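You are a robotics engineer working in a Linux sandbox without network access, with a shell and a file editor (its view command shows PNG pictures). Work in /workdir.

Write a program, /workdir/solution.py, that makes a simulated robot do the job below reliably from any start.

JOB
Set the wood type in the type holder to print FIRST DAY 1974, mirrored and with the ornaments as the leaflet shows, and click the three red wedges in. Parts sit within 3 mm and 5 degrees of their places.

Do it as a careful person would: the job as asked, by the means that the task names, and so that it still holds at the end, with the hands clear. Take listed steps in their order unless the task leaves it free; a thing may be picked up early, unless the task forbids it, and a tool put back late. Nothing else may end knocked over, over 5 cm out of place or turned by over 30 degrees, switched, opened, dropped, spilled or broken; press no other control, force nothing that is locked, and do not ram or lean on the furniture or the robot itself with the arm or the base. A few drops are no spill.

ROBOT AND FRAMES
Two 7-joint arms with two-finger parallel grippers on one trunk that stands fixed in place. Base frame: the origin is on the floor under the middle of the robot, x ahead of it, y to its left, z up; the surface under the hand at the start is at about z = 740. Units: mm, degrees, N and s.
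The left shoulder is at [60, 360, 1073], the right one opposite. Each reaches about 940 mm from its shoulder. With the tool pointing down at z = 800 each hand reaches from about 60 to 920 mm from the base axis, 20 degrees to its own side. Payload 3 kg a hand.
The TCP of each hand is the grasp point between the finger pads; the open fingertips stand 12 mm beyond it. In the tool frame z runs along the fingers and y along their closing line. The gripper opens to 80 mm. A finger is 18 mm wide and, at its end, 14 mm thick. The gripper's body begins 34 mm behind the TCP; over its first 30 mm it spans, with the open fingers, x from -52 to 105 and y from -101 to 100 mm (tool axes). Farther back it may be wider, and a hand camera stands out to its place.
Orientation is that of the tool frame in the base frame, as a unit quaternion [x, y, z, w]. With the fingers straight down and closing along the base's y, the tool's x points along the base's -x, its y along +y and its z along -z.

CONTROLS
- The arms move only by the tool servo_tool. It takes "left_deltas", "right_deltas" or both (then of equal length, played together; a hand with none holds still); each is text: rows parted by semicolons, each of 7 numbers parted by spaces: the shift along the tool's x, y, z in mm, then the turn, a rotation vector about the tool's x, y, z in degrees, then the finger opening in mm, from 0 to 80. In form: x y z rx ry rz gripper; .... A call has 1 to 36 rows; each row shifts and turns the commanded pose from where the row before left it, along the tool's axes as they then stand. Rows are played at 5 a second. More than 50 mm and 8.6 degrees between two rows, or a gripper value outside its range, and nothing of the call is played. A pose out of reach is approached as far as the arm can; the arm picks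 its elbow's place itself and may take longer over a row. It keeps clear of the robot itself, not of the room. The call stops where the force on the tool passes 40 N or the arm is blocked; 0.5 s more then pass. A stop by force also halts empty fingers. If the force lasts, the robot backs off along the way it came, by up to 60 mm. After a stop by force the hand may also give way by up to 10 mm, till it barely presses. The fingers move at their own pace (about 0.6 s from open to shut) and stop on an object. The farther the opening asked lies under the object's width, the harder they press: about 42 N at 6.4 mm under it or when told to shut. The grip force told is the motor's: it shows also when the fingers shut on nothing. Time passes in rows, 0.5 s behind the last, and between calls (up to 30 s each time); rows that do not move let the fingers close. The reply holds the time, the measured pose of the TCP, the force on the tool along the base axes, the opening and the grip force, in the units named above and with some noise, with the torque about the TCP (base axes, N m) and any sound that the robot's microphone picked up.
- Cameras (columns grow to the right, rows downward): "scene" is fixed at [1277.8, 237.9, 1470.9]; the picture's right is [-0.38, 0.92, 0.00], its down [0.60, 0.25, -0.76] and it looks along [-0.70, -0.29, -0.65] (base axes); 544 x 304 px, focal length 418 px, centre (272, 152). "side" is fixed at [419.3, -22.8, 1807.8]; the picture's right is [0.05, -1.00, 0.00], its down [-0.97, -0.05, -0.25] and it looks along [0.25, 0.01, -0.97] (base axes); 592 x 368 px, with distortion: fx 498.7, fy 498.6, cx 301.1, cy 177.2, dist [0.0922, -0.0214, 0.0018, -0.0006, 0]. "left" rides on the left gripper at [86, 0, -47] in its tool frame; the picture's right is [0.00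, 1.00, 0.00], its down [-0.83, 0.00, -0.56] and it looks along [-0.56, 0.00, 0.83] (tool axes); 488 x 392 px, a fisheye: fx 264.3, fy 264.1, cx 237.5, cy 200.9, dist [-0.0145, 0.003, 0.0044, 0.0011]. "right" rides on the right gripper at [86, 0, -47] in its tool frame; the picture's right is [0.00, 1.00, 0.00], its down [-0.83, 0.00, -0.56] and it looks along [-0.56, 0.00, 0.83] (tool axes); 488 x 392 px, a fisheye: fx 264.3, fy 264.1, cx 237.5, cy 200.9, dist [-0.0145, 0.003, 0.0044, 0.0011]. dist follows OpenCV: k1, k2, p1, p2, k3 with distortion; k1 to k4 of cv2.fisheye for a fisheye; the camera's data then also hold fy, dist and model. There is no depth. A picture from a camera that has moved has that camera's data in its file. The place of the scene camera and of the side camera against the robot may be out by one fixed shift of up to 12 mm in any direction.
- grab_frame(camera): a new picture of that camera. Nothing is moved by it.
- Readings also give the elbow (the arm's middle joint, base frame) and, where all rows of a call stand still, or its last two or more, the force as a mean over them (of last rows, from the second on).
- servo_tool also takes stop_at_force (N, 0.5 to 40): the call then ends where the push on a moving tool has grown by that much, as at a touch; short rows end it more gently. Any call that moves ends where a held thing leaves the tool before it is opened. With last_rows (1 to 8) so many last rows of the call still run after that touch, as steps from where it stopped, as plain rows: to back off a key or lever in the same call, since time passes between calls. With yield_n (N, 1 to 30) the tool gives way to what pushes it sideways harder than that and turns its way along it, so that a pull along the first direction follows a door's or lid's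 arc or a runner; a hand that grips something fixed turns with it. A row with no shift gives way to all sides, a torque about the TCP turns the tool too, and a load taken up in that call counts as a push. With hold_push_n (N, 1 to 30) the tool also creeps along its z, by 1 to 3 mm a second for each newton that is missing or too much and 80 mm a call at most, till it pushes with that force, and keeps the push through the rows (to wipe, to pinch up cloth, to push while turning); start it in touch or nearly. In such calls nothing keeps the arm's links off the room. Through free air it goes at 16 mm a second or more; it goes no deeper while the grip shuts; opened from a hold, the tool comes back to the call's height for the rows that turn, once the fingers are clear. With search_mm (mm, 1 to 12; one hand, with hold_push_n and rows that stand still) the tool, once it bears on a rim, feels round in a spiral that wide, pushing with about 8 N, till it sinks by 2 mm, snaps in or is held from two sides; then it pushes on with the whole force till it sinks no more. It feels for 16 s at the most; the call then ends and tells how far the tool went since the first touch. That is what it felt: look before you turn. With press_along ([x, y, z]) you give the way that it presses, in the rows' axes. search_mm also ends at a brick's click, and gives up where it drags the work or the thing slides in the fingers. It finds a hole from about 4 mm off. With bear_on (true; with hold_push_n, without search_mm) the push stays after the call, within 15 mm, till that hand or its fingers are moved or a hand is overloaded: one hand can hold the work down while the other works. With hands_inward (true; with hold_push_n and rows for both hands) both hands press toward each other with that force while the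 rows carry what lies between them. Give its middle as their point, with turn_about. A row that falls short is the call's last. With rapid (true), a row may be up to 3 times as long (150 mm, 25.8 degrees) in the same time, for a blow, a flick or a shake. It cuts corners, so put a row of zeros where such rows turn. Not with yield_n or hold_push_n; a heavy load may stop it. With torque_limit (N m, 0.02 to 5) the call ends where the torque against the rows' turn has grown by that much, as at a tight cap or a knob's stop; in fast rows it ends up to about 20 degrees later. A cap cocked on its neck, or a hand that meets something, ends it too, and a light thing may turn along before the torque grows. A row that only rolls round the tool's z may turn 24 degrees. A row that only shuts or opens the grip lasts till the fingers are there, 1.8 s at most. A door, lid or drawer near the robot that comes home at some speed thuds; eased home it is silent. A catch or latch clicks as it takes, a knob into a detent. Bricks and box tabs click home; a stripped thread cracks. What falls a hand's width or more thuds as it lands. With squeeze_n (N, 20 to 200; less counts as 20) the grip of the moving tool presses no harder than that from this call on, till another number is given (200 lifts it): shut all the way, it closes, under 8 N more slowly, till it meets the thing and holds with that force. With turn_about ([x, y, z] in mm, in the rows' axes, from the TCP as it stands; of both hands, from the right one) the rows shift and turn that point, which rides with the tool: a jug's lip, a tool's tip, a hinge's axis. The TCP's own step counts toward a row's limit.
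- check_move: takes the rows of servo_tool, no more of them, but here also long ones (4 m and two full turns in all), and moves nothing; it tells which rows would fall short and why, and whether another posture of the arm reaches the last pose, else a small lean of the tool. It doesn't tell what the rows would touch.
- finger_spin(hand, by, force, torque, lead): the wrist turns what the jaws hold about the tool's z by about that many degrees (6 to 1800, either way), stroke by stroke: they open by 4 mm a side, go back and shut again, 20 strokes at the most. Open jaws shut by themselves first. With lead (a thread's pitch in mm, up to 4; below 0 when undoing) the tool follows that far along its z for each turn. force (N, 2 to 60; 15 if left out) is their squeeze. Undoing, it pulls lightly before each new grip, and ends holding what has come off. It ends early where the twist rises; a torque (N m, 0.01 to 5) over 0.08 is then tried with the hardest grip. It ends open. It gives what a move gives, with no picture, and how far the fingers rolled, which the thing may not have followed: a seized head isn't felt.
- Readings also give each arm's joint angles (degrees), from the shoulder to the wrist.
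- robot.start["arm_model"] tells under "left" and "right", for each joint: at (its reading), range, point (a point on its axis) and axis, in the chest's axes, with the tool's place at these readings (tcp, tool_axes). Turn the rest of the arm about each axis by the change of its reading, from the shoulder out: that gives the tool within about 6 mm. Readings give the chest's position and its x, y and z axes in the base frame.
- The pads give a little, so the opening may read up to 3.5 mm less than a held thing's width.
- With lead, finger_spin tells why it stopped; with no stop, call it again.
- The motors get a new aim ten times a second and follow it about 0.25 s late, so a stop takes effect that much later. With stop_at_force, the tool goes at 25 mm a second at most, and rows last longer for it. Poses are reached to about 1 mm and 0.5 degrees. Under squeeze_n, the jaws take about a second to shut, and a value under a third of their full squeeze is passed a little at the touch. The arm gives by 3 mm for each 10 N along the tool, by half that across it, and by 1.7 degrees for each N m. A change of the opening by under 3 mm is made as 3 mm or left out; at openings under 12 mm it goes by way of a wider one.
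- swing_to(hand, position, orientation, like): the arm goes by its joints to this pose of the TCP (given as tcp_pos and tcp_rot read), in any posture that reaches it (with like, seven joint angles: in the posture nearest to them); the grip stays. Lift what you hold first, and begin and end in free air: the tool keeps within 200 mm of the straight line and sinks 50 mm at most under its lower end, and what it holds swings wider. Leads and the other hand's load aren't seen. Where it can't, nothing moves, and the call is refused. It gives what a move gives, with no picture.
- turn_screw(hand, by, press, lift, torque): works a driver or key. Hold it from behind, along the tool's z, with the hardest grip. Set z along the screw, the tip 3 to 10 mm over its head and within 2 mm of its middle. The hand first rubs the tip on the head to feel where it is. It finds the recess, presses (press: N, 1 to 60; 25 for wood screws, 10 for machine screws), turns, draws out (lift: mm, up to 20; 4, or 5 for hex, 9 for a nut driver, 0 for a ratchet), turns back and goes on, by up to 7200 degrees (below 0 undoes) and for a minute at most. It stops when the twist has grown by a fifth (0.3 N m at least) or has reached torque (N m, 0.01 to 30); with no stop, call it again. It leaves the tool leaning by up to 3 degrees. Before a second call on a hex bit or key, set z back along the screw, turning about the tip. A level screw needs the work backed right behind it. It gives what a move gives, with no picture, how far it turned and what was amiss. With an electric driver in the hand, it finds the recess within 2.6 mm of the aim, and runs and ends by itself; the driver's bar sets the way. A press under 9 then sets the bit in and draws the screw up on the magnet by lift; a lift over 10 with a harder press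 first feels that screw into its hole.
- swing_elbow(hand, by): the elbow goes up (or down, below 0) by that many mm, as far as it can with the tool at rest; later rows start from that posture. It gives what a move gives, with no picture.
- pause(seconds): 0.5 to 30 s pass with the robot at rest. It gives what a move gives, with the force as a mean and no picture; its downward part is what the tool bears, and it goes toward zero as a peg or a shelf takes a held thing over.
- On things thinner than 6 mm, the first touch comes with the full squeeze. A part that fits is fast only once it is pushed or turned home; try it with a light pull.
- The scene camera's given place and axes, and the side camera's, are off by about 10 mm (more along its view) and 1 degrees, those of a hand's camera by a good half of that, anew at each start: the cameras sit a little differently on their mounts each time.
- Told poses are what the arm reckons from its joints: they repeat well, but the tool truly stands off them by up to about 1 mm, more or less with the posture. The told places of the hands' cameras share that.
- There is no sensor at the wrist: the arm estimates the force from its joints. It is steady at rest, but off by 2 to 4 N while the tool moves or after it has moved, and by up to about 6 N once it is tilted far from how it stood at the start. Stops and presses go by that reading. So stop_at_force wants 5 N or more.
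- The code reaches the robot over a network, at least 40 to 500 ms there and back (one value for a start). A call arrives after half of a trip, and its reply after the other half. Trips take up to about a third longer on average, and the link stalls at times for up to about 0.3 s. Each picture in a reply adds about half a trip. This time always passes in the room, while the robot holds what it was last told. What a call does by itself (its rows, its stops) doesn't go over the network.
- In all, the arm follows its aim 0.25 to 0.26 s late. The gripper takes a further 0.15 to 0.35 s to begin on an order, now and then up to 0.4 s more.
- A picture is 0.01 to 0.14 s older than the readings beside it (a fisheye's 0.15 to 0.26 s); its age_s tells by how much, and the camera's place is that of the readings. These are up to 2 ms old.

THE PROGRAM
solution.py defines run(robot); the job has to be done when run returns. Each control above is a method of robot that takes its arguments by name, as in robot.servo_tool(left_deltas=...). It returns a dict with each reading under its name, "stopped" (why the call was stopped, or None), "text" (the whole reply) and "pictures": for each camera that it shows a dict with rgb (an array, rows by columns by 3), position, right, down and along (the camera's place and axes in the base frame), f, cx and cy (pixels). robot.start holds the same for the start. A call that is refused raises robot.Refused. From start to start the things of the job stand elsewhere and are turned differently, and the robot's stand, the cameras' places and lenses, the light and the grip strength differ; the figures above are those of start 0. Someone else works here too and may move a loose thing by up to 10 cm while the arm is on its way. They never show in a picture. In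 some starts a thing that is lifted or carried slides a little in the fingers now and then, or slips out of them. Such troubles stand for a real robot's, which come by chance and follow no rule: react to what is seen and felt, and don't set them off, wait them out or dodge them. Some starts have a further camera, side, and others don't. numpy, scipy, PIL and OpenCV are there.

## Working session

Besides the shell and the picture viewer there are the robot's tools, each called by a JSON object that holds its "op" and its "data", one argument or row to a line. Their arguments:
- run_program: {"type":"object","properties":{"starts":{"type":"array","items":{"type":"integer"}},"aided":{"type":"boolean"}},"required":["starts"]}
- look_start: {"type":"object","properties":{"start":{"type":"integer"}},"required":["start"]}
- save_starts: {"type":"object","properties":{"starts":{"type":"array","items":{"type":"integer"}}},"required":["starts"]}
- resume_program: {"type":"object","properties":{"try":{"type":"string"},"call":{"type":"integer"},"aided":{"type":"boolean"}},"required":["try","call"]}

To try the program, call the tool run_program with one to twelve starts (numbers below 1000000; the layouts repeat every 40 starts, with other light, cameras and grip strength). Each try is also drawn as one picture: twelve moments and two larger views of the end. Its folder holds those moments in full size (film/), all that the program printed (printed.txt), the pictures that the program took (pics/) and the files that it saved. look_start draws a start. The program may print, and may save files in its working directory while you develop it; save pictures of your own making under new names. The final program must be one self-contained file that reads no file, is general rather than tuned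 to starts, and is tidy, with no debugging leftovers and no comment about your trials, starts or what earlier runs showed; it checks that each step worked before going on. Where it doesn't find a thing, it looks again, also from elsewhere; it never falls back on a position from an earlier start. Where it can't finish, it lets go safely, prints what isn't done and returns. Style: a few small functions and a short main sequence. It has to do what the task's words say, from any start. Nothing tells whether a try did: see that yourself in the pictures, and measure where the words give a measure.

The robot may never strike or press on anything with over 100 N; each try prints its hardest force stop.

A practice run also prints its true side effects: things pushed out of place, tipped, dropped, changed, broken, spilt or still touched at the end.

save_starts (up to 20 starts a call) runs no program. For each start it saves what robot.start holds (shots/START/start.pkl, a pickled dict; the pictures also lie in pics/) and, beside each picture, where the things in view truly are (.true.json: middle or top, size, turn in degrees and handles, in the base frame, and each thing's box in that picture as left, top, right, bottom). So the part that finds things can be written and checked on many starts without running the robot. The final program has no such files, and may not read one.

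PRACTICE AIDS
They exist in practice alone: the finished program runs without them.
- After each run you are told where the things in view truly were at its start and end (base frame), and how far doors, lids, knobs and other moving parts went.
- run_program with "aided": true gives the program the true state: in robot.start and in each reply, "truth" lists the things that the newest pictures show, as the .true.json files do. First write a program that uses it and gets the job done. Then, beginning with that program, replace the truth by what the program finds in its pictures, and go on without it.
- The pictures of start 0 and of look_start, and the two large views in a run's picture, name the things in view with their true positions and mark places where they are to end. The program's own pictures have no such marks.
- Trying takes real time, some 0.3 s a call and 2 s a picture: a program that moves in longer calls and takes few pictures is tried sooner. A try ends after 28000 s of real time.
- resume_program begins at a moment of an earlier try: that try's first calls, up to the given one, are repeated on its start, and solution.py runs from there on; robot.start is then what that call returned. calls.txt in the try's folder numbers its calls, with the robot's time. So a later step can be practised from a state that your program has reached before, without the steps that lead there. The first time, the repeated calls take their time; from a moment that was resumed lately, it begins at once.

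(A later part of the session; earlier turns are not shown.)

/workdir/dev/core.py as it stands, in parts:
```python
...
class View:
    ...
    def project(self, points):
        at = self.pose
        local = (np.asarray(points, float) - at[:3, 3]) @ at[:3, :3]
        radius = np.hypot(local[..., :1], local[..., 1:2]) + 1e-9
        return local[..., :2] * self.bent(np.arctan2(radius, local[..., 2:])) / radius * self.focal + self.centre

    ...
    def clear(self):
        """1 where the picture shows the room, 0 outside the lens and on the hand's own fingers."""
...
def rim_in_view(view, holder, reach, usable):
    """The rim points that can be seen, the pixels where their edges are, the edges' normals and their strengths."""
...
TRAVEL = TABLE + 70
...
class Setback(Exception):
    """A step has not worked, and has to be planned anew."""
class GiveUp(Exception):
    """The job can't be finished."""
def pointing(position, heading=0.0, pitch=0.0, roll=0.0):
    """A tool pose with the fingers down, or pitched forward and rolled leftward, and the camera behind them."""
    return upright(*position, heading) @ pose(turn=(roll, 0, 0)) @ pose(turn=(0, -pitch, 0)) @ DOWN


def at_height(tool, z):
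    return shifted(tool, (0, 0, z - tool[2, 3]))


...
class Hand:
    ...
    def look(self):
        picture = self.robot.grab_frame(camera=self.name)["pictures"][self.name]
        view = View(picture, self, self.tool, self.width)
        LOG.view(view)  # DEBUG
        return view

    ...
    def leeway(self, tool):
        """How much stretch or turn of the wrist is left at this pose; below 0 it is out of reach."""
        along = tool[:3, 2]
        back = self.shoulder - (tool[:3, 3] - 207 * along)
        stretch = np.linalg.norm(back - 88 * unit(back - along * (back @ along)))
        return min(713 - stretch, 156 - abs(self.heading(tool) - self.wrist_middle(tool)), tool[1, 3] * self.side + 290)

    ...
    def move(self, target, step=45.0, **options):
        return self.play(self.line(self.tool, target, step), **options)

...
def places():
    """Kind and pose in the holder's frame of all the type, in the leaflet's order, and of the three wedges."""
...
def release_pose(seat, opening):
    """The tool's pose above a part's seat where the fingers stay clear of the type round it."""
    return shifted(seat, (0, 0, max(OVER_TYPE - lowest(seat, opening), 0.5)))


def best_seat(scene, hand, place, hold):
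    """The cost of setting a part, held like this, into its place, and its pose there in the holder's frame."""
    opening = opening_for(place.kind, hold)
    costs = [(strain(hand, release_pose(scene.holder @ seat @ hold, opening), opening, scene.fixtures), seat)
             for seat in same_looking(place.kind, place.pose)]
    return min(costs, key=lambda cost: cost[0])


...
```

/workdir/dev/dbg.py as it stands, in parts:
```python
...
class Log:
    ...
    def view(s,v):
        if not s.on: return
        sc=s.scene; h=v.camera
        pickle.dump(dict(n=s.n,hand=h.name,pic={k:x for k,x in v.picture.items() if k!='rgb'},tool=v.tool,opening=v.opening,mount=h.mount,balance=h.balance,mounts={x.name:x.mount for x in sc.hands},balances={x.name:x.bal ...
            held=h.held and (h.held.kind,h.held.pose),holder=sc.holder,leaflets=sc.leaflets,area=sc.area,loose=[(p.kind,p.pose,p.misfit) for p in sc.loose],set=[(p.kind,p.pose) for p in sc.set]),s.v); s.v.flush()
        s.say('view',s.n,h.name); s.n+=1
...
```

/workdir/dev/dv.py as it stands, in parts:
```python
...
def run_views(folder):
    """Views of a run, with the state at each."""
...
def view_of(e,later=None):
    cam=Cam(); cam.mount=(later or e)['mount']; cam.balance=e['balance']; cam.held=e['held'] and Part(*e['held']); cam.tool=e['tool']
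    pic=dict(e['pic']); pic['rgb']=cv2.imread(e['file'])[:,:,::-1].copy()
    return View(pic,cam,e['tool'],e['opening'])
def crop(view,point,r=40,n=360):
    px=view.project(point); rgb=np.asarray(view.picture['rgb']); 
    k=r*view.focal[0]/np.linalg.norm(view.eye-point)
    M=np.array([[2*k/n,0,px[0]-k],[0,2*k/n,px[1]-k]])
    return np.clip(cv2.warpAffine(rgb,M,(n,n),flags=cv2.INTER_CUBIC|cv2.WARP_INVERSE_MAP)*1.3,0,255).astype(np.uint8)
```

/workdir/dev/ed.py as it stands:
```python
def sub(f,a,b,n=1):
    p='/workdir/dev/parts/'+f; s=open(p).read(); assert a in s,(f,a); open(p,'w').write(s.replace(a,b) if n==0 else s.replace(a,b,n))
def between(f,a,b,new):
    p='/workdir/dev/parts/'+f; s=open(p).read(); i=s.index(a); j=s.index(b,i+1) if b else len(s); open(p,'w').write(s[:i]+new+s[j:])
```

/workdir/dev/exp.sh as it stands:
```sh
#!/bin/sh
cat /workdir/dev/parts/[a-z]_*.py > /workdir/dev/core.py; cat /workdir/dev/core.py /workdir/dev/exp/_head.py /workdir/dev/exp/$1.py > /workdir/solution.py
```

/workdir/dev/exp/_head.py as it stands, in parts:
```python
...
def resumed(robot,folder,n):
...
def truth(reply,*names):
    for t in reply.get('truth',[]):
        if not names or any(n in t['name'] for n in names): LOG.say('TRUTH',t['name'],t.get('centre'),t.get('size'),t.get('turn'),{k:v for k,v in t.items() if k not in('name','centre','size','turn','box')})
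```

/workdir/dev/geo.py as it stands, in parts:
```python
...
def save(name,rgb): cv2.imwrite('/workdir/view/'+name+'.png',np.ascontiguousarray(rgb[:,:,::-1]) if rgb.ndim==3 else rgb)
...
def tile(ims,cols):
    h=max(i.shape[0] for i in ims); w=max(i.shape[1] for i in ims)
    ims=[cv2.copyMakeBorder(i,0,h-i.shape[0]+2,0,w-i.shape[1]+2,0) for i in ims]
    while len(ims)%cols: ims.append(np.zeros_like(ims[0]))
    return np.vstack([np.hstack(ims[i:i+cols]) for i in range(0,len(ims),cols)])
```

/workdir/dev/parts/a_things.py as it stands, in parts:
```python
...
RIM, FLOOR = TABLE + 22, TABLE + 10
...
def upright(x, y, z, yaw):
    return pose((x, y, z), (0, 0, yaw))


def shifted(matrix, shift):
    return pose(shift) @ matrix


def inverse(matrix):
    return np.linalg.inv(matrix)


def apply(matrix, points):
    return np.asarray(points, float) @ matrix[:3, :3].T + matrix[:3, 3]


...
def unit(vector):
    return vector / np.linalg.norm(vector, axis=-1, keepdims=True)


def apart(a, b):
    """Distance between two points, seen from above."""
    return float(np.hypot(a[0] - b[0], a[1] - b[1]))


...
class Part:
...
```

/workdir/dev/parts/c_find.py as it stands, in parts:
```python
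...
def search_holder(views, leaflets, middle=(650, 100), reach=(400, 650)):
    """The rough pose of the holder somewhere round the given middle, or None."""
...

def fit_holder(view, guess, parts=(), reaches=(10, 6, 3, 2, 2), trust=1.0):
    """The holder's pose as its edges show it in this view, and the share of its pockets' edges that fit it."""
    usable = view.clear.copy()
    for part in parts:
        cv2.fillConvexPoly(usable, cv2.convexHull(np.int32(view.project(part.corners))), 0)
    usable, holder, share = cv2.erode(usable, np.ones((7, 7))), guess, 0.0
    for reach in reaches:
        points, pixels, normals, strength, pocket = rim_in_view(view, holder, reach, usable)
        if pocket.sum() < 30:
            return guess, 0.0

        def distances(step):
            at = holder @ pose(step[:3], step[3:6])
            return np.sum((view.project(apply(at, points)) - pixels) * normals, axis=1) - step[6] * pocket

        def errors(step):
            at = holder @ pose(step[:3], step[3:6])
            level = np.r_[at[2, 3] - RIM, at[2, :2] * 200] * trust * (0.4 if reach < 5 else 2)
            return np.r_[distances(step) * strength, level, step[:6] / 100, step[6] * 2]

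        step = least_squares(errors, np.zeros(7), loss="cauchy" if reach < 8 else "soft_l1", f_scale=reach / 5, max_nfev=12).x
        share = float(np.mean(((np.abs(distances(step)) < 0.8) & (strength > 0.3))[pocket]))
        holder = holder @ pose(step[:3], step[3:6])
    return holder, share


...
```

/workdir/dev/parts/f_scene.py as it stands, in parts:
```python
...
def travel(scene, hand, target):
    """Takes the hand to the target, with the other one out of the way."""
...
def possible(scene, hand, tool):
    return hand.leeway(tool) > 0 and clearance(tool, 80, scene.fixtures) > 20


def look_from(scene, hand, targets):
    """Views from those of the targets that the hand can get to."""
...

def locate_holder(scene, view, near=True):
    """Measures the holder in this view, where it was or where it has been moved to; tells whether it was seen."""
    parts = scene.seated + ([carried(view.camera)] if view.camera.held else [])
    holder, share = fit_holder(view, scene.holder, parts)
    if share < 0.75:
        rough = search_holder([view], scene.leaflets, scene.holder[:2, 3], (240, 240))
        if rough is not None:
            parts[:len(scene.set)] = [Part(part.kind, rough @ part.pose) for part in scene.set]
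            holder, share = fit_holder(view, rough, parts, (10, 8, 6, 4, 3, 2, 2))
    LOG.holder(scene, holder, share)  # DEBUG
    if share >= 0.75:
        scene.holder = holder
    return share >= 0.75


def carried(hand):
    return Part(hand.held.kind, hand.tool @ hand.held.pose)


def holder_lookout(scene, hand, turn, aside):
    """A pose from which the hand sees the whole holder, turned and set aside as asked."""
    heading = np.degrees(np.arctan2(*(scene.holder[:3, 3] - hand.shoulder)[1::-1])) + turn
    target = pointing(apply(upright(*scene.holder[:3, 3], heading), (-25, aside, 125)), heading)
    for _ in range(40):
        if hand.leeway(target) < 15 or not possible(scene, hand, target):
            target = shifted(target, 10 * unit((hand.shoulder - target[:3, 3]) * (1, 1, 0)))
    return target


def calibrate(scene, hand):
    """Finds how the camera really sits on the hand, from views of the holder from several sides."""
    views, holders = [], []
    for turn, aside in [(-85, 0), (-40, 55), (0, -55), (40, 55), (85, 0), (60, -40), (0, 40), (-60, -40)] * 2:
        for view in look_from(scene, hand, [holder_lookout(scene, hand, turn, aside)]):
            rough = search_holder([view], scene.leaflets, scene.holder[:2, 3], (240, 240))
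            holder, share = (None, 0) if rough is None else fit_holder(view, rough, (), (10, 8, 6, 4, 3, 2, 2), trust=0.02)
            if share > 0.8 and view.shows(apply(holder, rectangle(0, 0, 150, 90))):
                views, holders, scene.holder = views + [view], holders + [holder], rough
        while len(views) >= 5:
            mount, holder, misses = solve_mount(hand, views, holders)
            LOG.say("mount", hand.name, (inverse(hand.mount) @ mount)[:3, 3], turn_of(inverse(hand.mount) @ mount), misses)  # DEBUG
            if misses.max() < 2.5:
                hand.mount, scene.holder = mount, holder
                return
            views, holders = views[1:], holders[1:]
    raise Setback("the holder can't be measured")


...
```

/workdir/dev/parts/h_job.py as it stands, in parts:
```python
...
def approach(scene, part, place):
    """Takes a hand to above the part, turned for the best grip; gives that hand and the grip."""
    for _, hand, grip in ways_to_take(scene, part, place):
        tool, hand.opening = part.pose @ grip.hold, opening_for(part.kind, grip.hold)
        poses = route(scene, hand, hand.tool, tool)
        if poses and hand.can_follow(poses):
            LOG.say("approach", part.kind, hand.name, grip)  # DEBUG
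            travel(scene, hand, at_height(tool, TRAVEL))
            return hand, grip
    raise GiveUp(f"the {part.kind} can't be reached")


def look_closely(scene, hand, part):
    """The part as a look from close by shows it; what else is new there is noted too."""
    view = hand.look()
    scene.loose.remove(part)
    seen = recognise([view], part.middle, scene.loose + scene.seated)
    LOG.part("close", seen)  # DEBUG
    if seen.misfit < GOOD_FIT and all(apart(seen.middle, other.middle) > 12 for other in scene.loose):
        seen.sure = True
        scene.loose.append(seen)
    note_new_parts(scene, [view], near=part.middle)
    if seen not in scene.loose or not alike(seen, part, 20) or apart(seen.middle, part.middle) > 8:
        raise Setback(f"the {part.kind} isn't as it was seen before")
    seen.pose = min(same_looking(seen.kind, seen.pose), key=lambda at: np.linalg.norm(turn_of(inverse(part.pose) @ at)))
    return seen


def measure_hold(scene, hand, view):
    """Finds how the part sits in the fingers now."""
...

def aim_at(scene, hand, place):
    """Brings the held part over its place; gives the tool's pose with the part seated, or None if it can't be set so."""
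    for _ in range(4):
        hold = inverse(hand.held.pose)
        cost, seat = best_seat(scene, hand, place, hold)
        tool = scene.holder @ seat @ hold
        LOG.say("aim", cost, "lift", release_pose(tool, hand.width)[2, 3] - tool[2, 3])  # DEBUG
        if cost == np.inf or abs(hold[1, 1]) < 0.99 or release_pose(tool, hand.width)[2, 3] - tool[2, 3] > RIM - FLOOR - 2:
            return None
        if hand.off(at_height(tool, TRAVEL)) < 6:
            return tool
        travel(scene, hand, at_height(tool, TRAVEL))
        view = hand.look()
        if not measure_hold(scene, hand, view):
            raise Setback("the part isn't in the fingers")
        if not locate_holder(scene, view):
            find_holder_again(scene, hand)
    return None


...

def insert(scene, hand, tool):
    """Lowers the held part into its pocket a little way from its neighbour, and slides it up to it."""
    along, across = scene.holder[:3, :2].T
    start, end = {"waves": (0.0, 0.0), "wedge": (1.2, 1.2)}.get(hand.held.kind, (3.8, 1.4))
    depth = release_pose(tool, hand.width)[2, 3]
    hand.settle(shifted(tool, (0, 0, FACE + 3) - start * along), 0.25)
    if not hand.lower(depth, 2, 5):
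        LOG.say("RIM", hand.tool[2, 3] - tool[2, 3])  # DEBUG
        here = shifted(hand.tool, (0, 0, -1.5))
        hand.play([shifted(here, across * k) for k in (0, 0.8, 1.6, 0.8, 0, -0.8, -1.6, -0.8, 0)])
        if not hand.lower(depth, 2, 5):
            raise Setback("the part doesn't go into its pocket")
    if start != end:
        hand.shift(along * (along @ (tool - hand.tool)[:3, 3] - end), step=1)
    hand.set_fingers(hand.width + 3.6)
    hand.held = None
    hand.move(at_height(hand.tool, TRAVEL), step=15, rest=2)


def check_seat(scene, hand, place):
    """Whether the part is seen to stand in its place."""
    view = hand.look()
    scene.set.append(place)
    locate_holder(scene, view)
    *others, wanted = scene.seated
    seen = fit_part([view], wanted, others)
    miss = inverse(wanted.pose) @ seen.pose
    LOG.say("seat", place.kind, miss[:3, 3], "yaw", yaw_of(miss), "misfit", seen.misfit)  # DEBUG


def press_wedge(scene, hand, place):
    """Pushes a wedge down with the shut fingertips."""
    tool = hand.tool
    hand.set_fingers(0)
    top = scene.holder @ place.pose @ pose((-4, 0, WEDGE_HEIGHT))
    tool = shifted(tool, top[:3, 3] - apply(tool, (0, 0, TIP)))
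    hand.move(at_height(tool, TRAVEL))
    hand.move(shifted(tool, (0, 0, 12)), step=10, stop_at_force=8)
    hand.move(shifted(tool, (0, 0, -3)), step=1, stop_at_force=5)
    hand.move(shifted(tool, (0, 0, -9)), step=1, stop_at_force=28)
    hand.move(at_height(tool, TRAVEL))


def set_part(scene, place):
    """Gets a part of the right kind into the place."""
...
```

View /workdir/view/a.png

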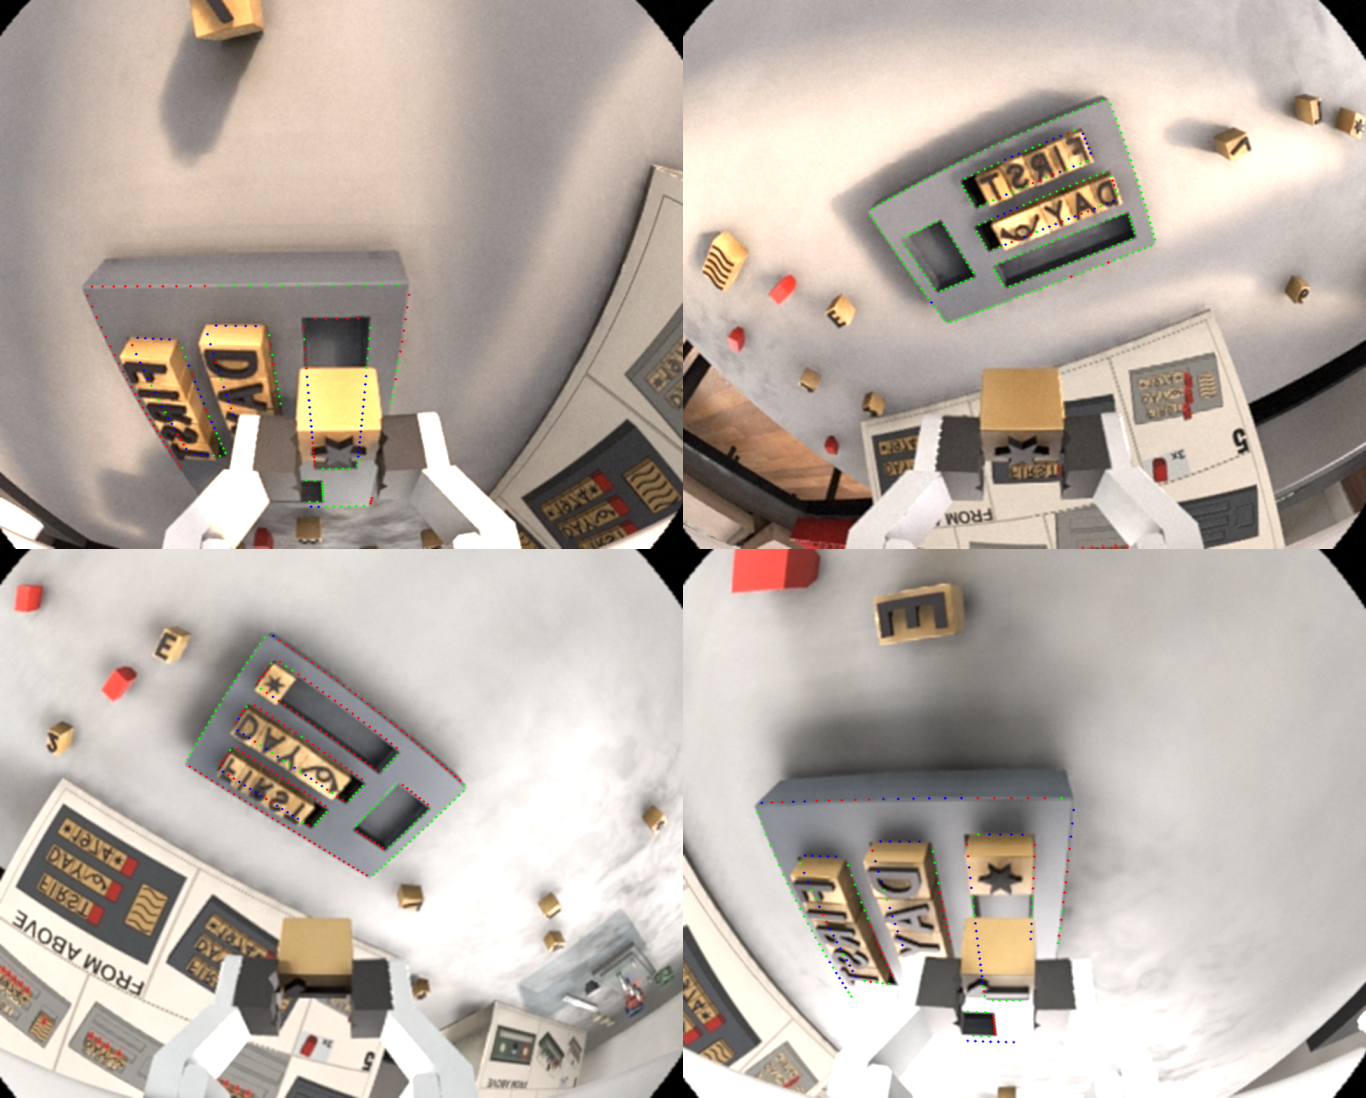

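```bash
cd /workdir; grep -n -E 'seat|approach' runs/017_start12/debug.txt | head -30 | cut -c1-150; sed -n 1,3p runs/017_start12/calls.txt | cut -c1-200; grep -n grab runs/017_start12/calls.txt | sed -n 70,82p | cut -c1-200; cat dev/exp/e4.py | head -40
```

```text
111: 131 approach F left Grip(heading=180, pitch=0, roll=0.0, height=15.5)
138: 157 seat F [-1.51  0.47  0.  ] yaw -0.41 misfit 0.07
139: 158 approach I left Grip(heading=0, pitch=0, roll=0.0, height=15.5)
165: 184 seat I [-0.9   0.35  0.  ] yaw 1.17 misfit 0.15
166: 184 approach R left Grip(heading=180, pitch=0, roll=0.0, height=15.5)
191: 218 seat R [-1.6  -0.19  0.  ] yaw 0.82 misfit 0.09
192: 219 approach S right Grip(heading=0, pitch=0, roll=0.0, height=15.5)
218: 257 seat S [-1.53  0.49  0.  ] yaw 3.70 misfit 0.19
219: 258 approach T right Grip(heading=0, pitch=0, roll=0.0, height=15.5)
245: 291 seat T [-2.15  0.29  0.  ] yaw 0.87 misfit 0.26
246: 291 approach D right Grip(heading=0, pitch=0, roll=0.0, height=15.5)
272: 322 seat D [-2.03  0.35  0.  ] yaw 2.23 misfit 0.15
273: 323 approach A right Grip(heading=0, pitch=-8, roll=0.0, height=15.5)
298: 354 seat A [-0.58  0.33  0.  ] yaw -0.22 misfit 0.19
299: 358 approach Y right Grip(heading=270, pitch=-20, roll=0, height=13.0)
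318: 386 approach Y right Grip(heading=0, pitch=0, roll=0.0, height=15.5)
343: 411 seat Y [-1.51  0.14  0.01] yaw 3.66 misfit 0.23
344: 411 approach horn right Grip(heading=0, pitch=0, roll=0.0, height=15.5)
374: 452 seat horn [-0.59  0.29 -0.  ] yaw 1.00 misfit 0.20
375: 453 approach star left Grip(heading=180, pitch=0, roll=0.0, height=15.5)
436: 541 approach star left Grip(heading=180, pitch=0, roll=0.0, height=15.5)
496: 608 approach star left Grip(heading=180, pitch=0, roll=0.0, height=15.5)
556: 678 approach star left Grip(heading=180, pitch=0, roll=0.0, height=15.5)
615: 737 approach star left Grip(heading=180, pitch=0, roll=0.0, height=15.5)
674: 799 approach star left Grip(heading=180, pitch=0, roll=0.0, height=15.5)
733: 864 approach star left Grip(heading=180, pitch=0, roll=0.0, height=15.5)
793: 935 approach star left Grip(heading=180, pitch=0, roll=0.0, height=15.5)
852:1008 approach star left Grip(heading=180, pitch=0, roll=0.0, height=15.5)
912:1067 approach star left Grip(heading=180, pitch=0, roll=0.0, height=15.5)
971:1130 approach star left Grip(heading=180, pitch=0, roll=0.0, height=15.5)
1 2.6 s servo_tool
2 4.7 s servo_tool
3 4.9 s grab_frame
242:242 409.5 s grab_frame
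247:247 420.1 s grab_frame
249:249 423.3 s grab_frame
251:251 427.0 s grab_frame
253:253 430.3 s grab_frame
255:255 433.9 s grab_frame
257:257 437.1 s grab_frame
259:259 440.8 s grab_frame
261:261 444.0 s grab_frame
263:263 447.8 s grab_frame
265:265 450.9 s grab_frame
272:272 460.9 s grab_frame
277:277 471.8 s grab_frame
def run(robot):
    scene=Scene(robot); LOG.start(scene); notes=[]
    overview=[]
    for hand, y in zip(scene.hands, (380, -100)): overview += look_from(scene, hand, [pointing((450, y, 1000), pitch=25)])
    locate_leaflets(scene, overview)
    T=robot.grab_frame(camera='scene')['truth']
    h=[t for t in T if t['name']=='type holder'][0]; scene.holder=upright(*h['centre'][:2],RIM,h['yaw'])
    K={'letter f':'F','letter i':'I','letter r':'R','letter t':'T','letter d':'D','letter a':'A','letter y':'Y','figure one':'1','figure nine':'9','figure seven':'7','figure four':'4','letter s':'S','star':'star'}
    parts=[Part(K[t['name'][:-5]],upright(*t['centre'][:2],TABLE,t['yaw'])) for t in T if t['name'][:-5] in K]
    for hand in scene.hands[::-1]:
        hand.opening=80.
        for dz,back,list_ in ((0,0,[(-85,0),(-40,55),(0,-55),(40,55),(85,0)]),(-70,35,[(-85,0),(-30,0),(30,0),(85,0)])):
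            for turn,aside in list_:
                t=holder_lookout(scene,hand,turn,aside); t=shifted(t,(0,0,dz))@pose((-back,0,0))
                for v in look_from(scene,hand,[t]): notes.append((LOG.n-1,'holder'))
        def room(p): return min([apart(p.middle,q.middle) for q in parts if q is not p]+[apart(p.middle,scene.holder[:3,3])-80])
        p=min([p for p in parts if room(p)>60],key=lambda p:apart(p.middle,(560,150*hand.side))); parts.remove(p)
        hs=sorted((0,90,180,270),key=lambda a:-hand.leeway(p.pose@Grip(a).hold))[:3]
        hs=[a for a in hs if hand.leeway(p.pose@Grip(a).hold)>5]
        a0=[a for a in hs if a%180==0][0]; a1=[a for a in hs if a%180==90][0]
        for a in (a1,a0,a1):
            t=p.pose@Grip(a,height=12).hold; hand.opening=34.
            travel(scene,hand,at_height(t,TRAVEL)); hand.settle(at_height(t,790),.3); hand.lower(t[2,3],5,8); hand.set_fingers(0)
            c=hand.tool; y=c[:3,1]; p=Part(p.kind,shifted(p.pose,y*(y@(c[:3,3]-p.pose[:3,3]))*(1,1,0))); hand.set_fingers(34); hand.move(at_height(hand.tool,TRAVEL))
        for a in hs:
            t=p.pose@Grip(a).hold; travel(scene,hand,at_height(t,TRAVEL)); hand.look(); notes.append((LOG.n-1,'close',p.kind,p.pose))
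        t=p.pose@Grip(a0).hold; travel(scene,hand,at_height(t,TRAVEL)); hand.settle(at_height(t,790),.3); hand.lower(t[2,3],5,8); hand.set_fingers(0)
        hold=inverse(hand.tool)@p.pose; hold[1,3]=0; g=hand.tool
        for a in hs:
            travel(scene,hand,at_height(p.pose@Grip(a).hold,TRAVEL)); hand.look(); notes.append((LOG.n-1,'held',p.kind,hold))
        travel(scene,hand,at_height(g,TRAVEL)); hand.lower(g[2,3]+.5,5,8); hand.set_fingers(34); hand.move(at_height(hand.tool,TRAVEL))
        pickle.dump(notes,open('notes.pkl','wb'))
```

```bash
cd /workdir/dev; cat > t41.py <<'E'
from dv import *
rng=np.random.default_rng(0)
def confirm(view,holder,parts):
    usable = view.clear.copy()
    for part in parts:
        cv2.fillConvexPoly(usable, cv2.convexHull(np.int32(view.project(part.corners))), 0)
    usable=cv2.erode(usable, np.ones((7, 7)))
    pts,px,n,st,pk=rim_in_view(view,holder,4,usable)
    return len(pts),pk.sum(),np.mean(st>0.3) if len(pts) else 0
for run in ('017_start12','017_start8'):
    L=run_views('/workdir/runs/'+run)
    for e in L[:100]:
        if e['held'] and apart(e['tool'][:3,3],e['holder'][:3,3])<100 and e['tool'][2,3]<820:
            v=view_of(e); H=e['holder']
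            def parts(H): return [Part(k,H@p) for k,p in e['set']]+[Part(e['held'][0],e['tool']@e['held'][1])]
            r=confirm(v,H,parts(H)); bad=[]
            for _ in range(30):
                a=rng.uniform(0,6.3); d=rng.uniform(6,60); H2=shifted(H,(d*np.cos(a),d*np.sin(a),0))@upright(0,0,0,rng.normal(0,3))
                bad.append(confirm(v,H2,parts(H2))[2])
            print(run,e['n'],e['held'][0],r[:2],'%.2f'%r[2],np.sort(bad)[-3:])
E
python3 t41.py
```

```text
017_start12 32 F (166, np.int64(97)) 0.99 [0.38 0.41 0.5 ]
017_start12 36 I (164, np.int64(92)) 0.99 [0.41 0.41 0.43]
017_start12 40 R (171, np.int64(93)) 0.93 [0.36 0.44 0.46]
017_start12 44 S (222, np.int64(143)) 0.91 [0.42 0.49 0.6 ]
017_start12 48 T (211, np.int64(130)) 0.92 [0.34 0.42 0.46]
017_start12 52 D (180, np.int64(111)) 0.89 [0.36 0.54 0.7 ]
017_start12 56 A (176, np.int64(108)) 0.92 [0.3  0.52 0.53]
017_start12 59 Y (39, np.int64(14)) 0.95 [0.53 0.66 0.82]
017_start12 63 Y (171, np.int64(101)) 0.95 [0.31 0.34 0.38]
017_start12 67 horn (184, np.int64(94)) 0.93 [0.26 0.38 0.56]
017_start12 71 star (70, np.int64(23)) 0.99 [0.37 0.51 0.58]
017_start12 73 star (68, np.int64(22)) 0.97 [0.42 0.44 0.52]
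017_start12 75 star (70, np.int64(23)) 0.97 [0.47 0.51 0.53]
017_start12 77 star (70, np.int64(23)) 0.97 [0.43 0.44 0.46]
017_start12 82 star (69, np.int64(22)) 0.97 [0.58 0.63 0.66]
017_start12 84 star (70, np.int64(22)) 0.99 [0.53 0.55 0.58]
017_start12 86 star (68, np.int64(22)) 0.99 [0.51 0.54 0.54]
017_start12 88 star (69, np.int64(22)) 0.99 [0.46 0.5  0.5 ]
017_start12 93 star (69, np.int64(22)) 0.97 [0.44 0.44 0.48]
017_start12 95 star (70, np.int64(23)) 0.96 [0.38 0.38 0.39]
017_start12 97 star (71, np.int64(22)) 0.99 [0.44 0.44 0.5 ]
017_start12 99 star (69, np.int64(22)) 0.97 [0.55 0.55 0.59]
017_start8 32 F (165, np.int64(100)) 0.95 [0.39 0.41 0.61]
017_start8 39 I (215, np.int64(148)) 0.99 [0.41 0.43 0.49]
017_start8 43 R (214, np.int64(145)) 1.00 [0.25 0.28 0.73]
017_start8 50 S (187, np.int64(105)) 0.96 [0.42 0.45 0.49]
017_start8 57 T (202, np.int64(115)) 0.97 [0.36 0.42 0.53]
017_start8 61 D (107, np.int64(46)) 0.95 [0.44 0.56 0.62]
017_start8 68 A (116, np.int64(44)) 0.97 [0.42 0.52 0.55]
017_start8 72 Y (175, np.int64(105)) 1.00 [0.31 0.52 0.64]
017_start8 76 horn (139, np.int64(52)) 0.98 [0.32 0.36 0.48]
017_start8 80 star (113, np.int64(73)) 0.84 [0.37 0.39 0.5 ]
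017_start8 84 1 (57, np.int64(15)) 0.98 [0.56 0.66 0.69]
017_start8 86 1 (56, np.int64(14)) 0.98 [0.47 0.48 0.51]
017_start8 88 1 (56, np.int64(14)) 1.00 [0.43 0.46 0.49]
017_start8 90 1 (57, np.int64(14)) 1.00 [0.4  0.41 0.49]
017_start8 95 1 (60, np.int64(14)) 1.00 [0.44 0.53 0.6 ]
017_start8 97 1 (57, np.int64(15)) 1.00 [0.46 0.46 0.51]
017_start8 99 1 (56, np.int64(14)) 1.00 [0.47 0.52 0.92]
```

```bash
cd /workdir/dev; cat > /tmp/e.py <<'E'
import sys; sys.path.insert(0,'/workdir/dev')
from ed import *
between('c_find.py','def fit_holder','    for reach in reaches:','''def uncovered(view, parts):
    """1 where the view shows neither the hand nor one of the parts."""
    usable = view.clear.copy()
    for part in parts:
        cv2.fillConvexPoly(usable, cv2.convexHull(np.int32(view.project(part.corners))), 0)
    return cv2.erode(usable, np.ones((7, 7)))


def fit_holder(view, guess, parts=(), reaches=(10, 6, 3, 2, 2), trust=1.0):
    """The holder's pose as its edges show it in this view, and the share of its pockets' edges that fit it."""
    usable, holder, share = uncovered(view, parts), guess, 0.0
''')
sub('c_find.py','pocket.sum() < 30','pocket.sum() < 20')
between('f_scene.py','def locate_holder','def carried','''def locate_holder(scene, view):
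    """Measures the holder in this view, where it was or where it has been moved to; tells whether it was seen."""
    parts = scene.seated + ([carried(view.camera)] if view.camera.held else [])
    holder, share = fit_holder(view, scene.holder, parts)
    if share < 0.75:
        rough = search_holder([view], scene.leaflets, scene.holder[:2, 3], (240, 240))
        if rough is not None:
            parts[:len(scene.set)] = [Part(part.kind, rough @ part.pose) for part in scene.set]
            holder, share = fit_holder(view, rough, parts, (10, 8, 6, 4, 3, 2, 2))
    LOG.holder(scene, holder, share)  # DEBUG
    if share >= 0.75:
        scene.holder = holder
    return share >= 0.75


def holder_unmoved(scene, view):
    """Whether what little the view shows of the holder's edges is where it should be."""
    strength = rim_in_view(view, scene.holder, 4, uncovered(view, scene.seated + [carried(view.camera)]))[3]
    LOG.say("unmoved", len(strength), np.mean(strength > 0.3))  # DEBUG
    return np.sum(strength > 0.3) >= 0.7 * len(strength)


def measure_holder(scene, hand, heading):
    """Looks at the whole holder, with the tool at this heading if it can be, and measures it; gives that view."""
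    first = pointing(apply(upright(*scene.holder[:3, 3], heading), (0, 0, 105)), heading)
    higher = [shifted(holder_lookout(scene, hand, turn, 0), (0, 0, 60)) for turn in (0, 60, -60)]
    for target in [withdrawn(scene, hand, first)] + higher:
        for view in look_from(scene, hand, [target]):
            if locate_holder(scene, view):
                return view
    raise GiveUp("the holder can't be found")


''')
between('f_scene.py','def holder_lookout','def calibrate','''def withdrawn(scene, hand, target):
    """The target, drawn back toward the shoulder as far as reach and room ask."""
    for _ in range(40):
        if hand.leeway(target) < 15 or not possible(scene, hand, target):
            target = shifted(target, 10 * unit((hand.shoulder - target[:3, 3]) * (1, 1, 0)))
    return target


def holder_lookout(scene, hand, turn, aside):
    """A pose from which the hand sees the whole holder, turned and set aside as asked."""
    heading = np.degrees(np.arctan2(*(scene.holder[:3, 3] - hand.shoulder)[1::-1])) + turn
    return withdrawn(scene, hand, pointing(apply(upright(*scene.holder[:3, 3], heading), (-25, aside, 125)), heading))


''')
between('h_job.py','def aim_at','def insert','''def seating(scene, hand, place):
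    """The tool's pose with the held part seated in its place, or None if it can't be set as it is held."""
    hold = inverse(hand.held.pose)
    cost, seat = best_seat(scene, hand, place, hold)
    tool = scene.holder @ seat @ hold
    drop = release_pose(tool, hand.width)[2, 3] - tool[2, 3]
    LOG.say("aim", cost, "drop", drop)  # DEBUG
    return tool if cost < np.inf and abs(hold[1, 1]) > 0.99 and drop < RIM - FLOOR - 2 else None


def aim_at(scene, hand, place):
    """Brings the held part over its place; gives the tool's pose with the part seated, or None if it can't be set so."""
    for _ in range(4):
        if (tool := seating(scene, hand, place)) is None:
            return None
        measure_holder(scene, hand, hand.heading(tool))
        if (tool := seating(scene, hand, place)) is None:
            return None
        travel(scene, hand, at_height(tool, TRAVEL))
        view = hand.look()
        if not measure_hold(scene, hand, view):
            raise Setback("the part isn't in the fingers")
        if holder_unmoved(scene, view):
            return seating(scene, hand, place)
    return None


''')
sub('h_job.py','''    view = hand.look()
    scene.set.append(place)
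    locate_holder(scene, view)
''','''    scene.set.append(place)
    view = measure_holder(scene, hand, hand.heading(hand.tool))
''')
sub('h_job.py','''            check_seat(scene, hand, place)
            if place.kind == "wedge":
                press_wedge(scene, hand, place)
''','''            check_seat(scene, hand, place)
            if place.kind == "wedge":
                press_wedge(scene, hand, place)
''')
sub('h_job.py','''    hand.move(at_height(tool, TRAVEL))
    hand.move(shifted(tool, (0, 0, 12))''','''    travel(scene, hand, at_height(tool, TRAVEL))
    hand.move(shifted(tool, (0, 0, 12))''')
E
python3 /tmp/e.py; cat > exp/e5.py <<'E'
def run(robot):
    scene=resumed(robot,'017_start12',69)
    try:
        for place in places()[9:]:
            set_part(scene, place)
            truth(robot.grab_frame(camera='side') if 0 else scene.hands[0].reading,'wedge') if place.kind=='wedge' else 0
    except (GiveUp, Setback) as trouble:
        print("Not done:", trouble)
E
sh exp.sh e5; sed -n 236,243p ../runs/017_start12/calls.txt
```

```text
236 398.1 s servo_tool
237 399.6 s servo_tool
238 399.7 s grab_frame
239 400.2 s check_move
240 404.2 s servo_tool
241 409.3 s servo_tool
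242 409.5 s grab_frame
243 414.5 s servo_tool
```

{"op": "resume_program", "data": {
  "try": "017_start12",
  "call": 238
}}

```text
start 12: the program ran to its end; ended at 703 s after 173 calls; force stops 0; side effects: none; picture: runs/018_start12/film.png
truly, at the start (base frame, mm): type holder middle [659.0, 68.0, 751.0], turned 88.0 degrees; letter f type middle [610.0, -105.0, 752.0], turned -139.0 degrees; letter i type middle [775.0, 149.0, 752.0], turned 0.0 degrees; letter r type middle [488.0, 292.0, 752.0], turned 10.0 degrees; letter s type middle [778.0, -103.0, 752.0], turned -160.0 degrees; letter t type middle [497.0, 68.0, 752.0], turned 85.0 degrees; letter d type middle [628.0, -187.0, 752.0], turned -24.0 degrees; letter a type middle [750.0, -6.0, 752.0], turned 146.0 degrees; letter y type middle [756.0, 54.0, 752.0], turned -122.0 degrees; post horn type middle [765.0, -341.0, 752.0], turned -84.0 degrees; star type middle [689.0, 371.0, 752.0], turned -121.0 degrees; figure one type middle [723.0, -224.0, 752.0], turned -73.0 degrees; figure nine type middle [845.0, 295.0, 752.0], turned 60.0 degrees; figure seven type middle [669.0, 238.0, 752.0], turned 5.0 degrees; figure four type middle [423.0, 215.0, 752.0], turned 117.0 degrees; star type middle [569.0, 198.0, 752.0], turned 27.0 degrees
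truly, at the end (base frame, mm): type holder middle [659.0, 68.0, 751.0], turned 88.0 degrees; letter f type middle [626.0, 126.0, 762.0], turned 88.0 degrees; letter i type middle [626.0, 114.0, 762.0], turned -91.0 degrees; letter r type middle [626.0, 102.0, 762.0], turned 88.0 degrees; letter s type middle [625.0, 87.0, 762.0], turned -92.0 degrees; letter t type middle [626.0, 72.0, 762.0], turned 88.0 degrees; letter d type middle [660.0, 132.0, 762.0], turned 88.0 degrees; letter a type middle [660.0, 115.0, 762.0], turned 88.0 degrees; letter y type middle [660.0, 98.0, 762.0], turned 88.0 degrees; post horn type middle [659.0, 72.0, 762.0], turned 89.0 degrees; star type middle [692.0, 58.0, 762.0], turned 89.0 degrees; figure one type middle [694.0, 118.0, 762.0], turned 89.0 degrees; figure nine type middle [693.0, 104.0, 762.0], turned 88.0 degrees; figure seven type middle [692.0, 90.0, 762.0], turned 88.0 degrees; figure four type middle [692.0, 74.0, 762.0], turned 88.0 degrees; star type middle [694.0, 132.0, 762.0], turned 89.0 degrees
Not done: the holder can't be found
```

```bash
cd /workdir; grep -v '  move' runs/018_start12/debug.txt | grep -v view | tail -42 | cut -c1-200; grep '  move' runs/018_start12/debug.txt | tail -34 | cut -c1-250
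```

```text
 535 aim 0.51 drop 6.75
 542 holder [658.83  67.85 761.89] yaw 88.17 tilt [ 0.2  -0.02] share 0.96
 542 aim 0.51 drop 6.56
 546 hold star [0, 1, 2, 4] change [-0.21  0.01  0.09] [ 0.   -0.61  0.  ] misfit 0.06
 546 hold star [0, 1] change [-0.06  0.02  0.  ] [-0.  0. -0.] misfit 0.06
 546 unmoved 88 1.00
 546 aim 0.51 drop 6.56
 564 holder [658.63  68.05 761.75] yaw 88.22 tilt [ 0.21 -0.25] share 1.00
 564 seat star [-2.08 -0.11  0.01] yaw 1.60 misfit 0.07
 565 approach waves right Grip(heading=0, pitch=0, roll=0.0, height=15.5)
 578 close waves [ 562.07 -191.63  750.2 ] yaw 14.8 up 1.00 misfit 0.14
 580 new waves [ 486.07 -226.91  750.2 ] yaw 106.1 up 1.00 misfit 0.34
 601 hold waves [0, 1, 2, 4] change [ 0.72  0.11 -0.61] [-0.    0.28 -0.  ] misfit 0.20
 601 hold waves [0, 1] change [-0.05  0.09 -0.  ] [-0. -0. -0.] misfit 0.20
 601 aim 0.51 drop 6.68
 612 holder [658.03  69.47 764.2 ] yaw 88.32 tilt [0.31 0.02] share 1.00
 612 aim 0.52 drop 4.20
 618 hold waves [0, 1, 2, 4] change [ 0.79  0.3  -1.03] [ 0.   -1.44  0.  ] misfit 0.16
 618 hold waves [0, 1] change [-0.06  0.34  0.  ] [ 0. -0.  0.] misfit 0.16
 618 unmoved 60 0.85
 618 aim 0.52 drop 4.20
 642 holder [658.16  69.48 763.82] yaw 88.27 tilt [0.18 0.04] share 1.00
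 642 seat waves [-0.75  0.26  0.  ] yaw 0.57 misfit 0.10
 643 approach wedge right Grip(heading=0, pitch=0, roll=0.0, height=15.5)
 650 close wedge [ 618.17 -146.46  750.2 ] yaw 4.7 up 1.00 misfit 0.05
 665 hold wedge [0, 1, 2, 4] change [ 0.01  0.59 -0.35] [ 0.   -1.21 -0.  ] misfit 0.08
 665 hold wedge [0, 1] change [-0.43  0.59  0.  ] [ 0.  0. -0.] misfit 0.08
 665 aim 0.52 drop 4.04
 675 holder [658.04  69.38 763.86] yaw 88.28 tilt [0.35 0.04] share 1.00
 675 aim 0.52 drop 4.07
 681 hold wedge [0, 1, 2, 4] change [ 0.16 -0.3  -0.37] [-0.   -2.21 -0.  ] misfit 0.10
 681 hold wedge [0, 1] change [-0.38 -0.28  0.  ] [-0.  0.  0.] misfit 0.11
 681 unmoved 78 0.94
 681 aim 0.52 drop 4.07
 707 holder search 0.33 652.04 54.38 90
 707 holder [658.04  69.38 763.86] yaw 88.28 tilt [0.35 0.04] share 0.00
 713 holder search 0.30 652.04 51.38 90
 713 holder [658.04  69.38 763.86] yaw 88.28 tilt [0.35 0.04] share 0.00
 719 holder search 0.33 649.04 39.38 90
 719 holder [658.04  69.38 763.86] yaw 88.28 tilt [0.35 0.04] share 0.00
 729 holder search 0.29 652.04 51.38 90
 729 holder [658.04  69.38 763.86] yaw 88.28 tilt [0.35 0.04] share 0.00
 554   move l [691.8   56.3  783.44] hd -92 err [ 0.    0.4  -0.34] w 19.7 F [-0.9  0.3  1.1] t 622.10 {'stop_at_force': 5} 
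 556   move l [691.87  58.9  783.11] hd -92 err [-0.07 -0.9  -0.21] w 19.7 F [-1.2 -0.3  1.3] t 623.60  
 558   move l [691.8  58.  782.9] hd -92 err [0.5 0.8 0.1] w 23.5 F [-0.5  0.3  0.4] t 624.90  
 560   move l [692.3  58.8 810. ] hd -92 err [-0.5 -0.4 -0.8] w 23.5 F [-1.6  0.2 -0.2] t 626.40  
 562   move l [658.83  67.85 866.89] hd -92 err [-0.33  0.25  0.61] w 23.5 F [-0.5 -0.4  1.2] t 628.10  
 569   move l [350. 500. 980.] hd 0 err [ 0.2 -0.6 -1.1] w 23.5 F [-1.1 -0.4  0. ] t 632.20  
 574   move r [ 561.32 -192.3   810.  ] hd 15 err [ 1.38 -2.3  -1.3 ] w 59.7 F [0.  1.1 1.4] t 636.10  
 589   move r [ 562.07 -191.63  781.5 ] hd 15 err [0.73 0.83 0.4 ] w 59.7 F [ 0.7 -1.2  1.6] t 642.00  
 591   move r [ 562.8 -190.8  767.5] hd 15 err [ 0.2 -0.3 -0.1] w 59.7 F [ 2.5 -0.3 -0.6] t 643.50 {'stop_at_force': 8} 
 594   move r [ 563.  -191.1  767.4] hd 15 err [ 0.  -0.1  0. ] w 49.3 F [ 2.5 -0.3 -0.7] t 645.40  
 598   move r [ 563.  -191.2  810. ] hd 15 err [-0.5 -0.5 -0.2] w 49.3 F [ 0.9  0.4 -0.2] t 646.90  
 610   move r [658.63  68.05 866.75] hd 88 err [ 0.47 -0.55  1.45] w 49.3 F [ 0.3  0.3 -0.1] t 650.90  
 616   move r [656.33   7.96 810.  ] hd 88 err [0.27 0.44 0.  ] w 49.3 F [0.8 1.6 0.6] t 652.70  
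 624   move r [656.67   7.89 805.27] hd 88 err [-0.17  0.51  0.23] w 49.3 F [ 1.1  1.8 -0.5] t 655.10  
 632   move r [656.5    8.4  783.46] hd 89 err [0.1  0.   0.04] w 49.3 F [ 0.6  0.8 -0.5] t 658.40 {'stop_at_force': 5} 
 635   move r [656.6   8.4 783.5] hd 89 err [0.  0.1 0.1] w 53.1 F [ 0.7  0.6 -0.2] t 659.70  
 638   move r [656.6   8.5 810. ] hd 89 err [ 0.1 -0.5 -0.3] w 53.1 F [ 0.3  1.  -0.3] t 661.30  
 640   move r [658.03  69.47 869.2 ] hd 89 err [-0.03 -0.57  0.4 ] w 53.1 F [ 0.4  0.1 -0.6] t 663.10  
 648   move r [ 617.03 -147.39  810.  ] hd 4 err [ 0.37  0.29 -0.5 ] w 29.3 F [ 1.9 -0.4  1. ] t 667.00  
 653   move r [ 618.17 -146.46  781.5 ] hd 5 err [ 0.23 -0.14  0.  ] w 29.3 F [ 1.2  0.9 -0.1] t 669.50  
 655   move r [ 618.4 -146.6  767.5] hd 5 err [0.2 0.2 0.1] w 29.3 F [1.5 0.8 0.3] t 671.00 {'stop_at_force': 8} 
 659   move r [ 618.6 -146.4  767.6] hd 5 err [-0.1  0.1  0. ] w 19.7 F [1.5 1.1 0.3] t 673.40  
 663   move r [ 618.5 -146.3  810. ] hd 5 err [-0.2  0.3 -0.9] w 19.7 F [0.4 0.9 1. ] t 674.90  
 673   move r [658.16  69.48 868.82] hd 88 err [-1.46 -0.68  0.98] w 19.7 F [0.6 0.5 0.1] t 678.90  
 679   move r [624.87  57.82 810.  ] hd 88 err [ 0.63 -0.62  0.4 ] w 19.7 F [-0.2  0.4  1.3] t 680.80  
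 685   move r [624.55  56.25 805.4 ] hd 88 err [-0.35  0.45  0.  ] w 19.7 F [ 0.5  0.7 -1.6] t 683.00  
 689   move r [624.55  56.25 805.4 ] hd 88 err [ 0.05  0.65 -0.5 ] w 19.7 F [-0.3  0.2  0.2] t 684.60  
 697   move r [624.6   56.9  783.47] hd 88 err [0.   0.4  1.33] w 19.7 F [0.5 1.8 1.3] t 687.70 {'stop_at_force': 5} 
 700   move r [624.6  57.3 784.8] hd 88 err [ 0.5 -1.4 -0.6] w 23.8 F [ 0.6 -0.3 -0.2] t 689.00  
 703   move r [625.1  55.9 810. ] hd 88 err [-0.6  0.5 -0.2] w 23.8 F [ 1.5  2.1 -0.8] t 690.50  
 705   move r [658.04  69.38 868.86] hd 88 err [ 0.66 -0.58  0.34] w 23.8 F [ 0.6 -0.6  0.3] t 692.20  
 711   move r [637.73  54.8  948.86] hd 36 err [-0.23  0.3   0.04] w 23.8 F [-0.5 -0.6 -1. ] t 695.10  
 717   move r [660.51  44.5  948.86] hd 96 err [ 0.39 -0.1  -0.16] w 23.8 F [ 0.6  2.3 -1.1] t 698.10  
 726   move r [635.25  79.68 948.86] hd -24 err [-0.75 -0.08  0.34] w 23.8 F [ 1.9 -0.7 -0.5] t 702.60  
```

View /workdir/runs/018_start12/film.png

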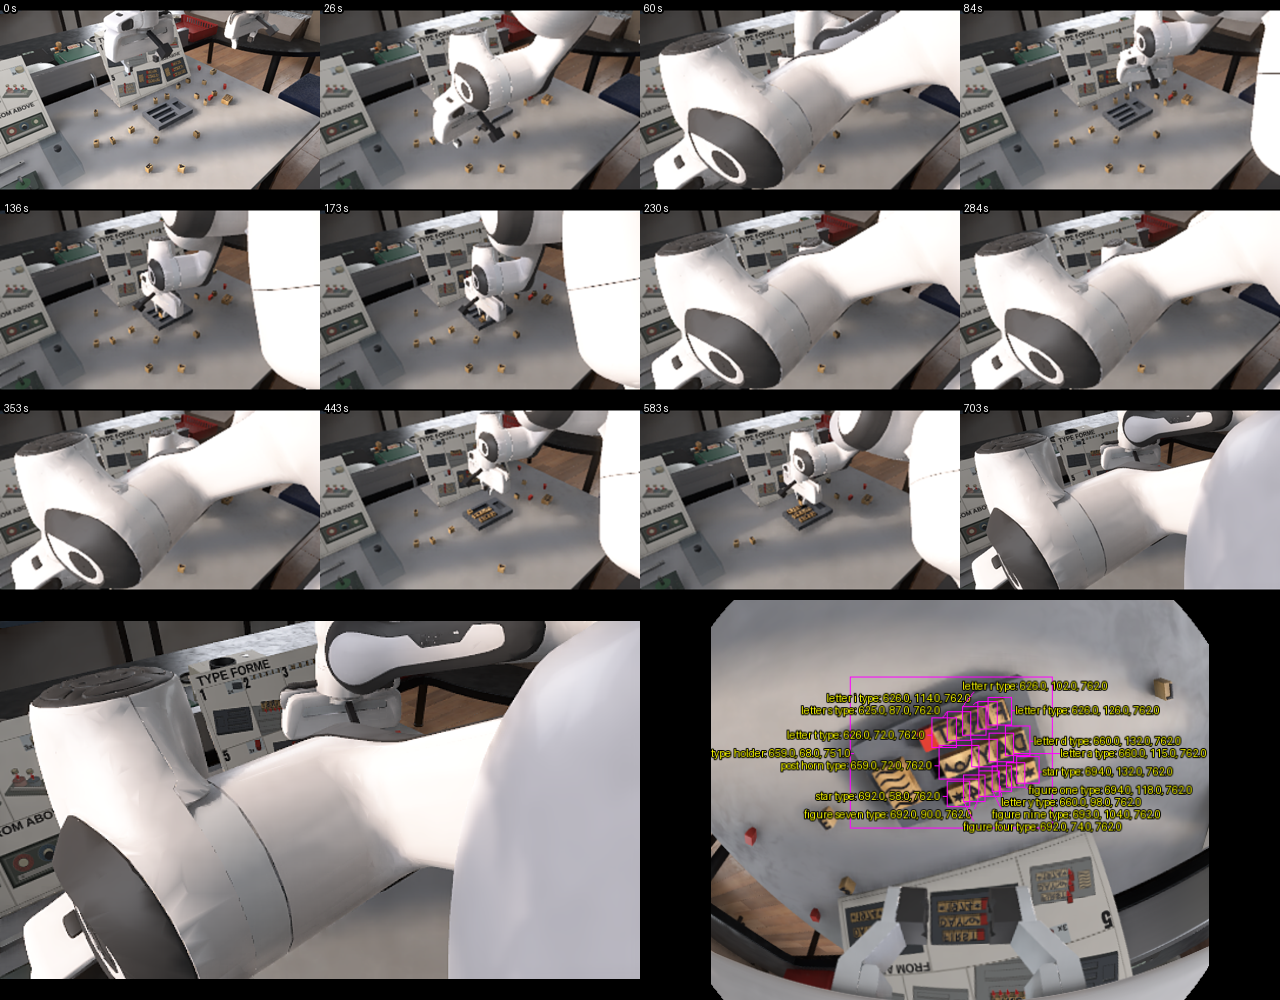

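```bash
cd /workdir/dev; cat > t42.py <<'E'
from dv import *
L=run_views('/workdir/runs/018_start12')
print(len(L))
ims=[]
for n in (-11,-6,-5,-4,-3,-1):
    e=L[n]; v=view_of(e); ims.append(crop(v,e['holder'][:3,3],105,480))
save('a',tile(ims,3))
E
python3 t42.py
```

```text
43
```

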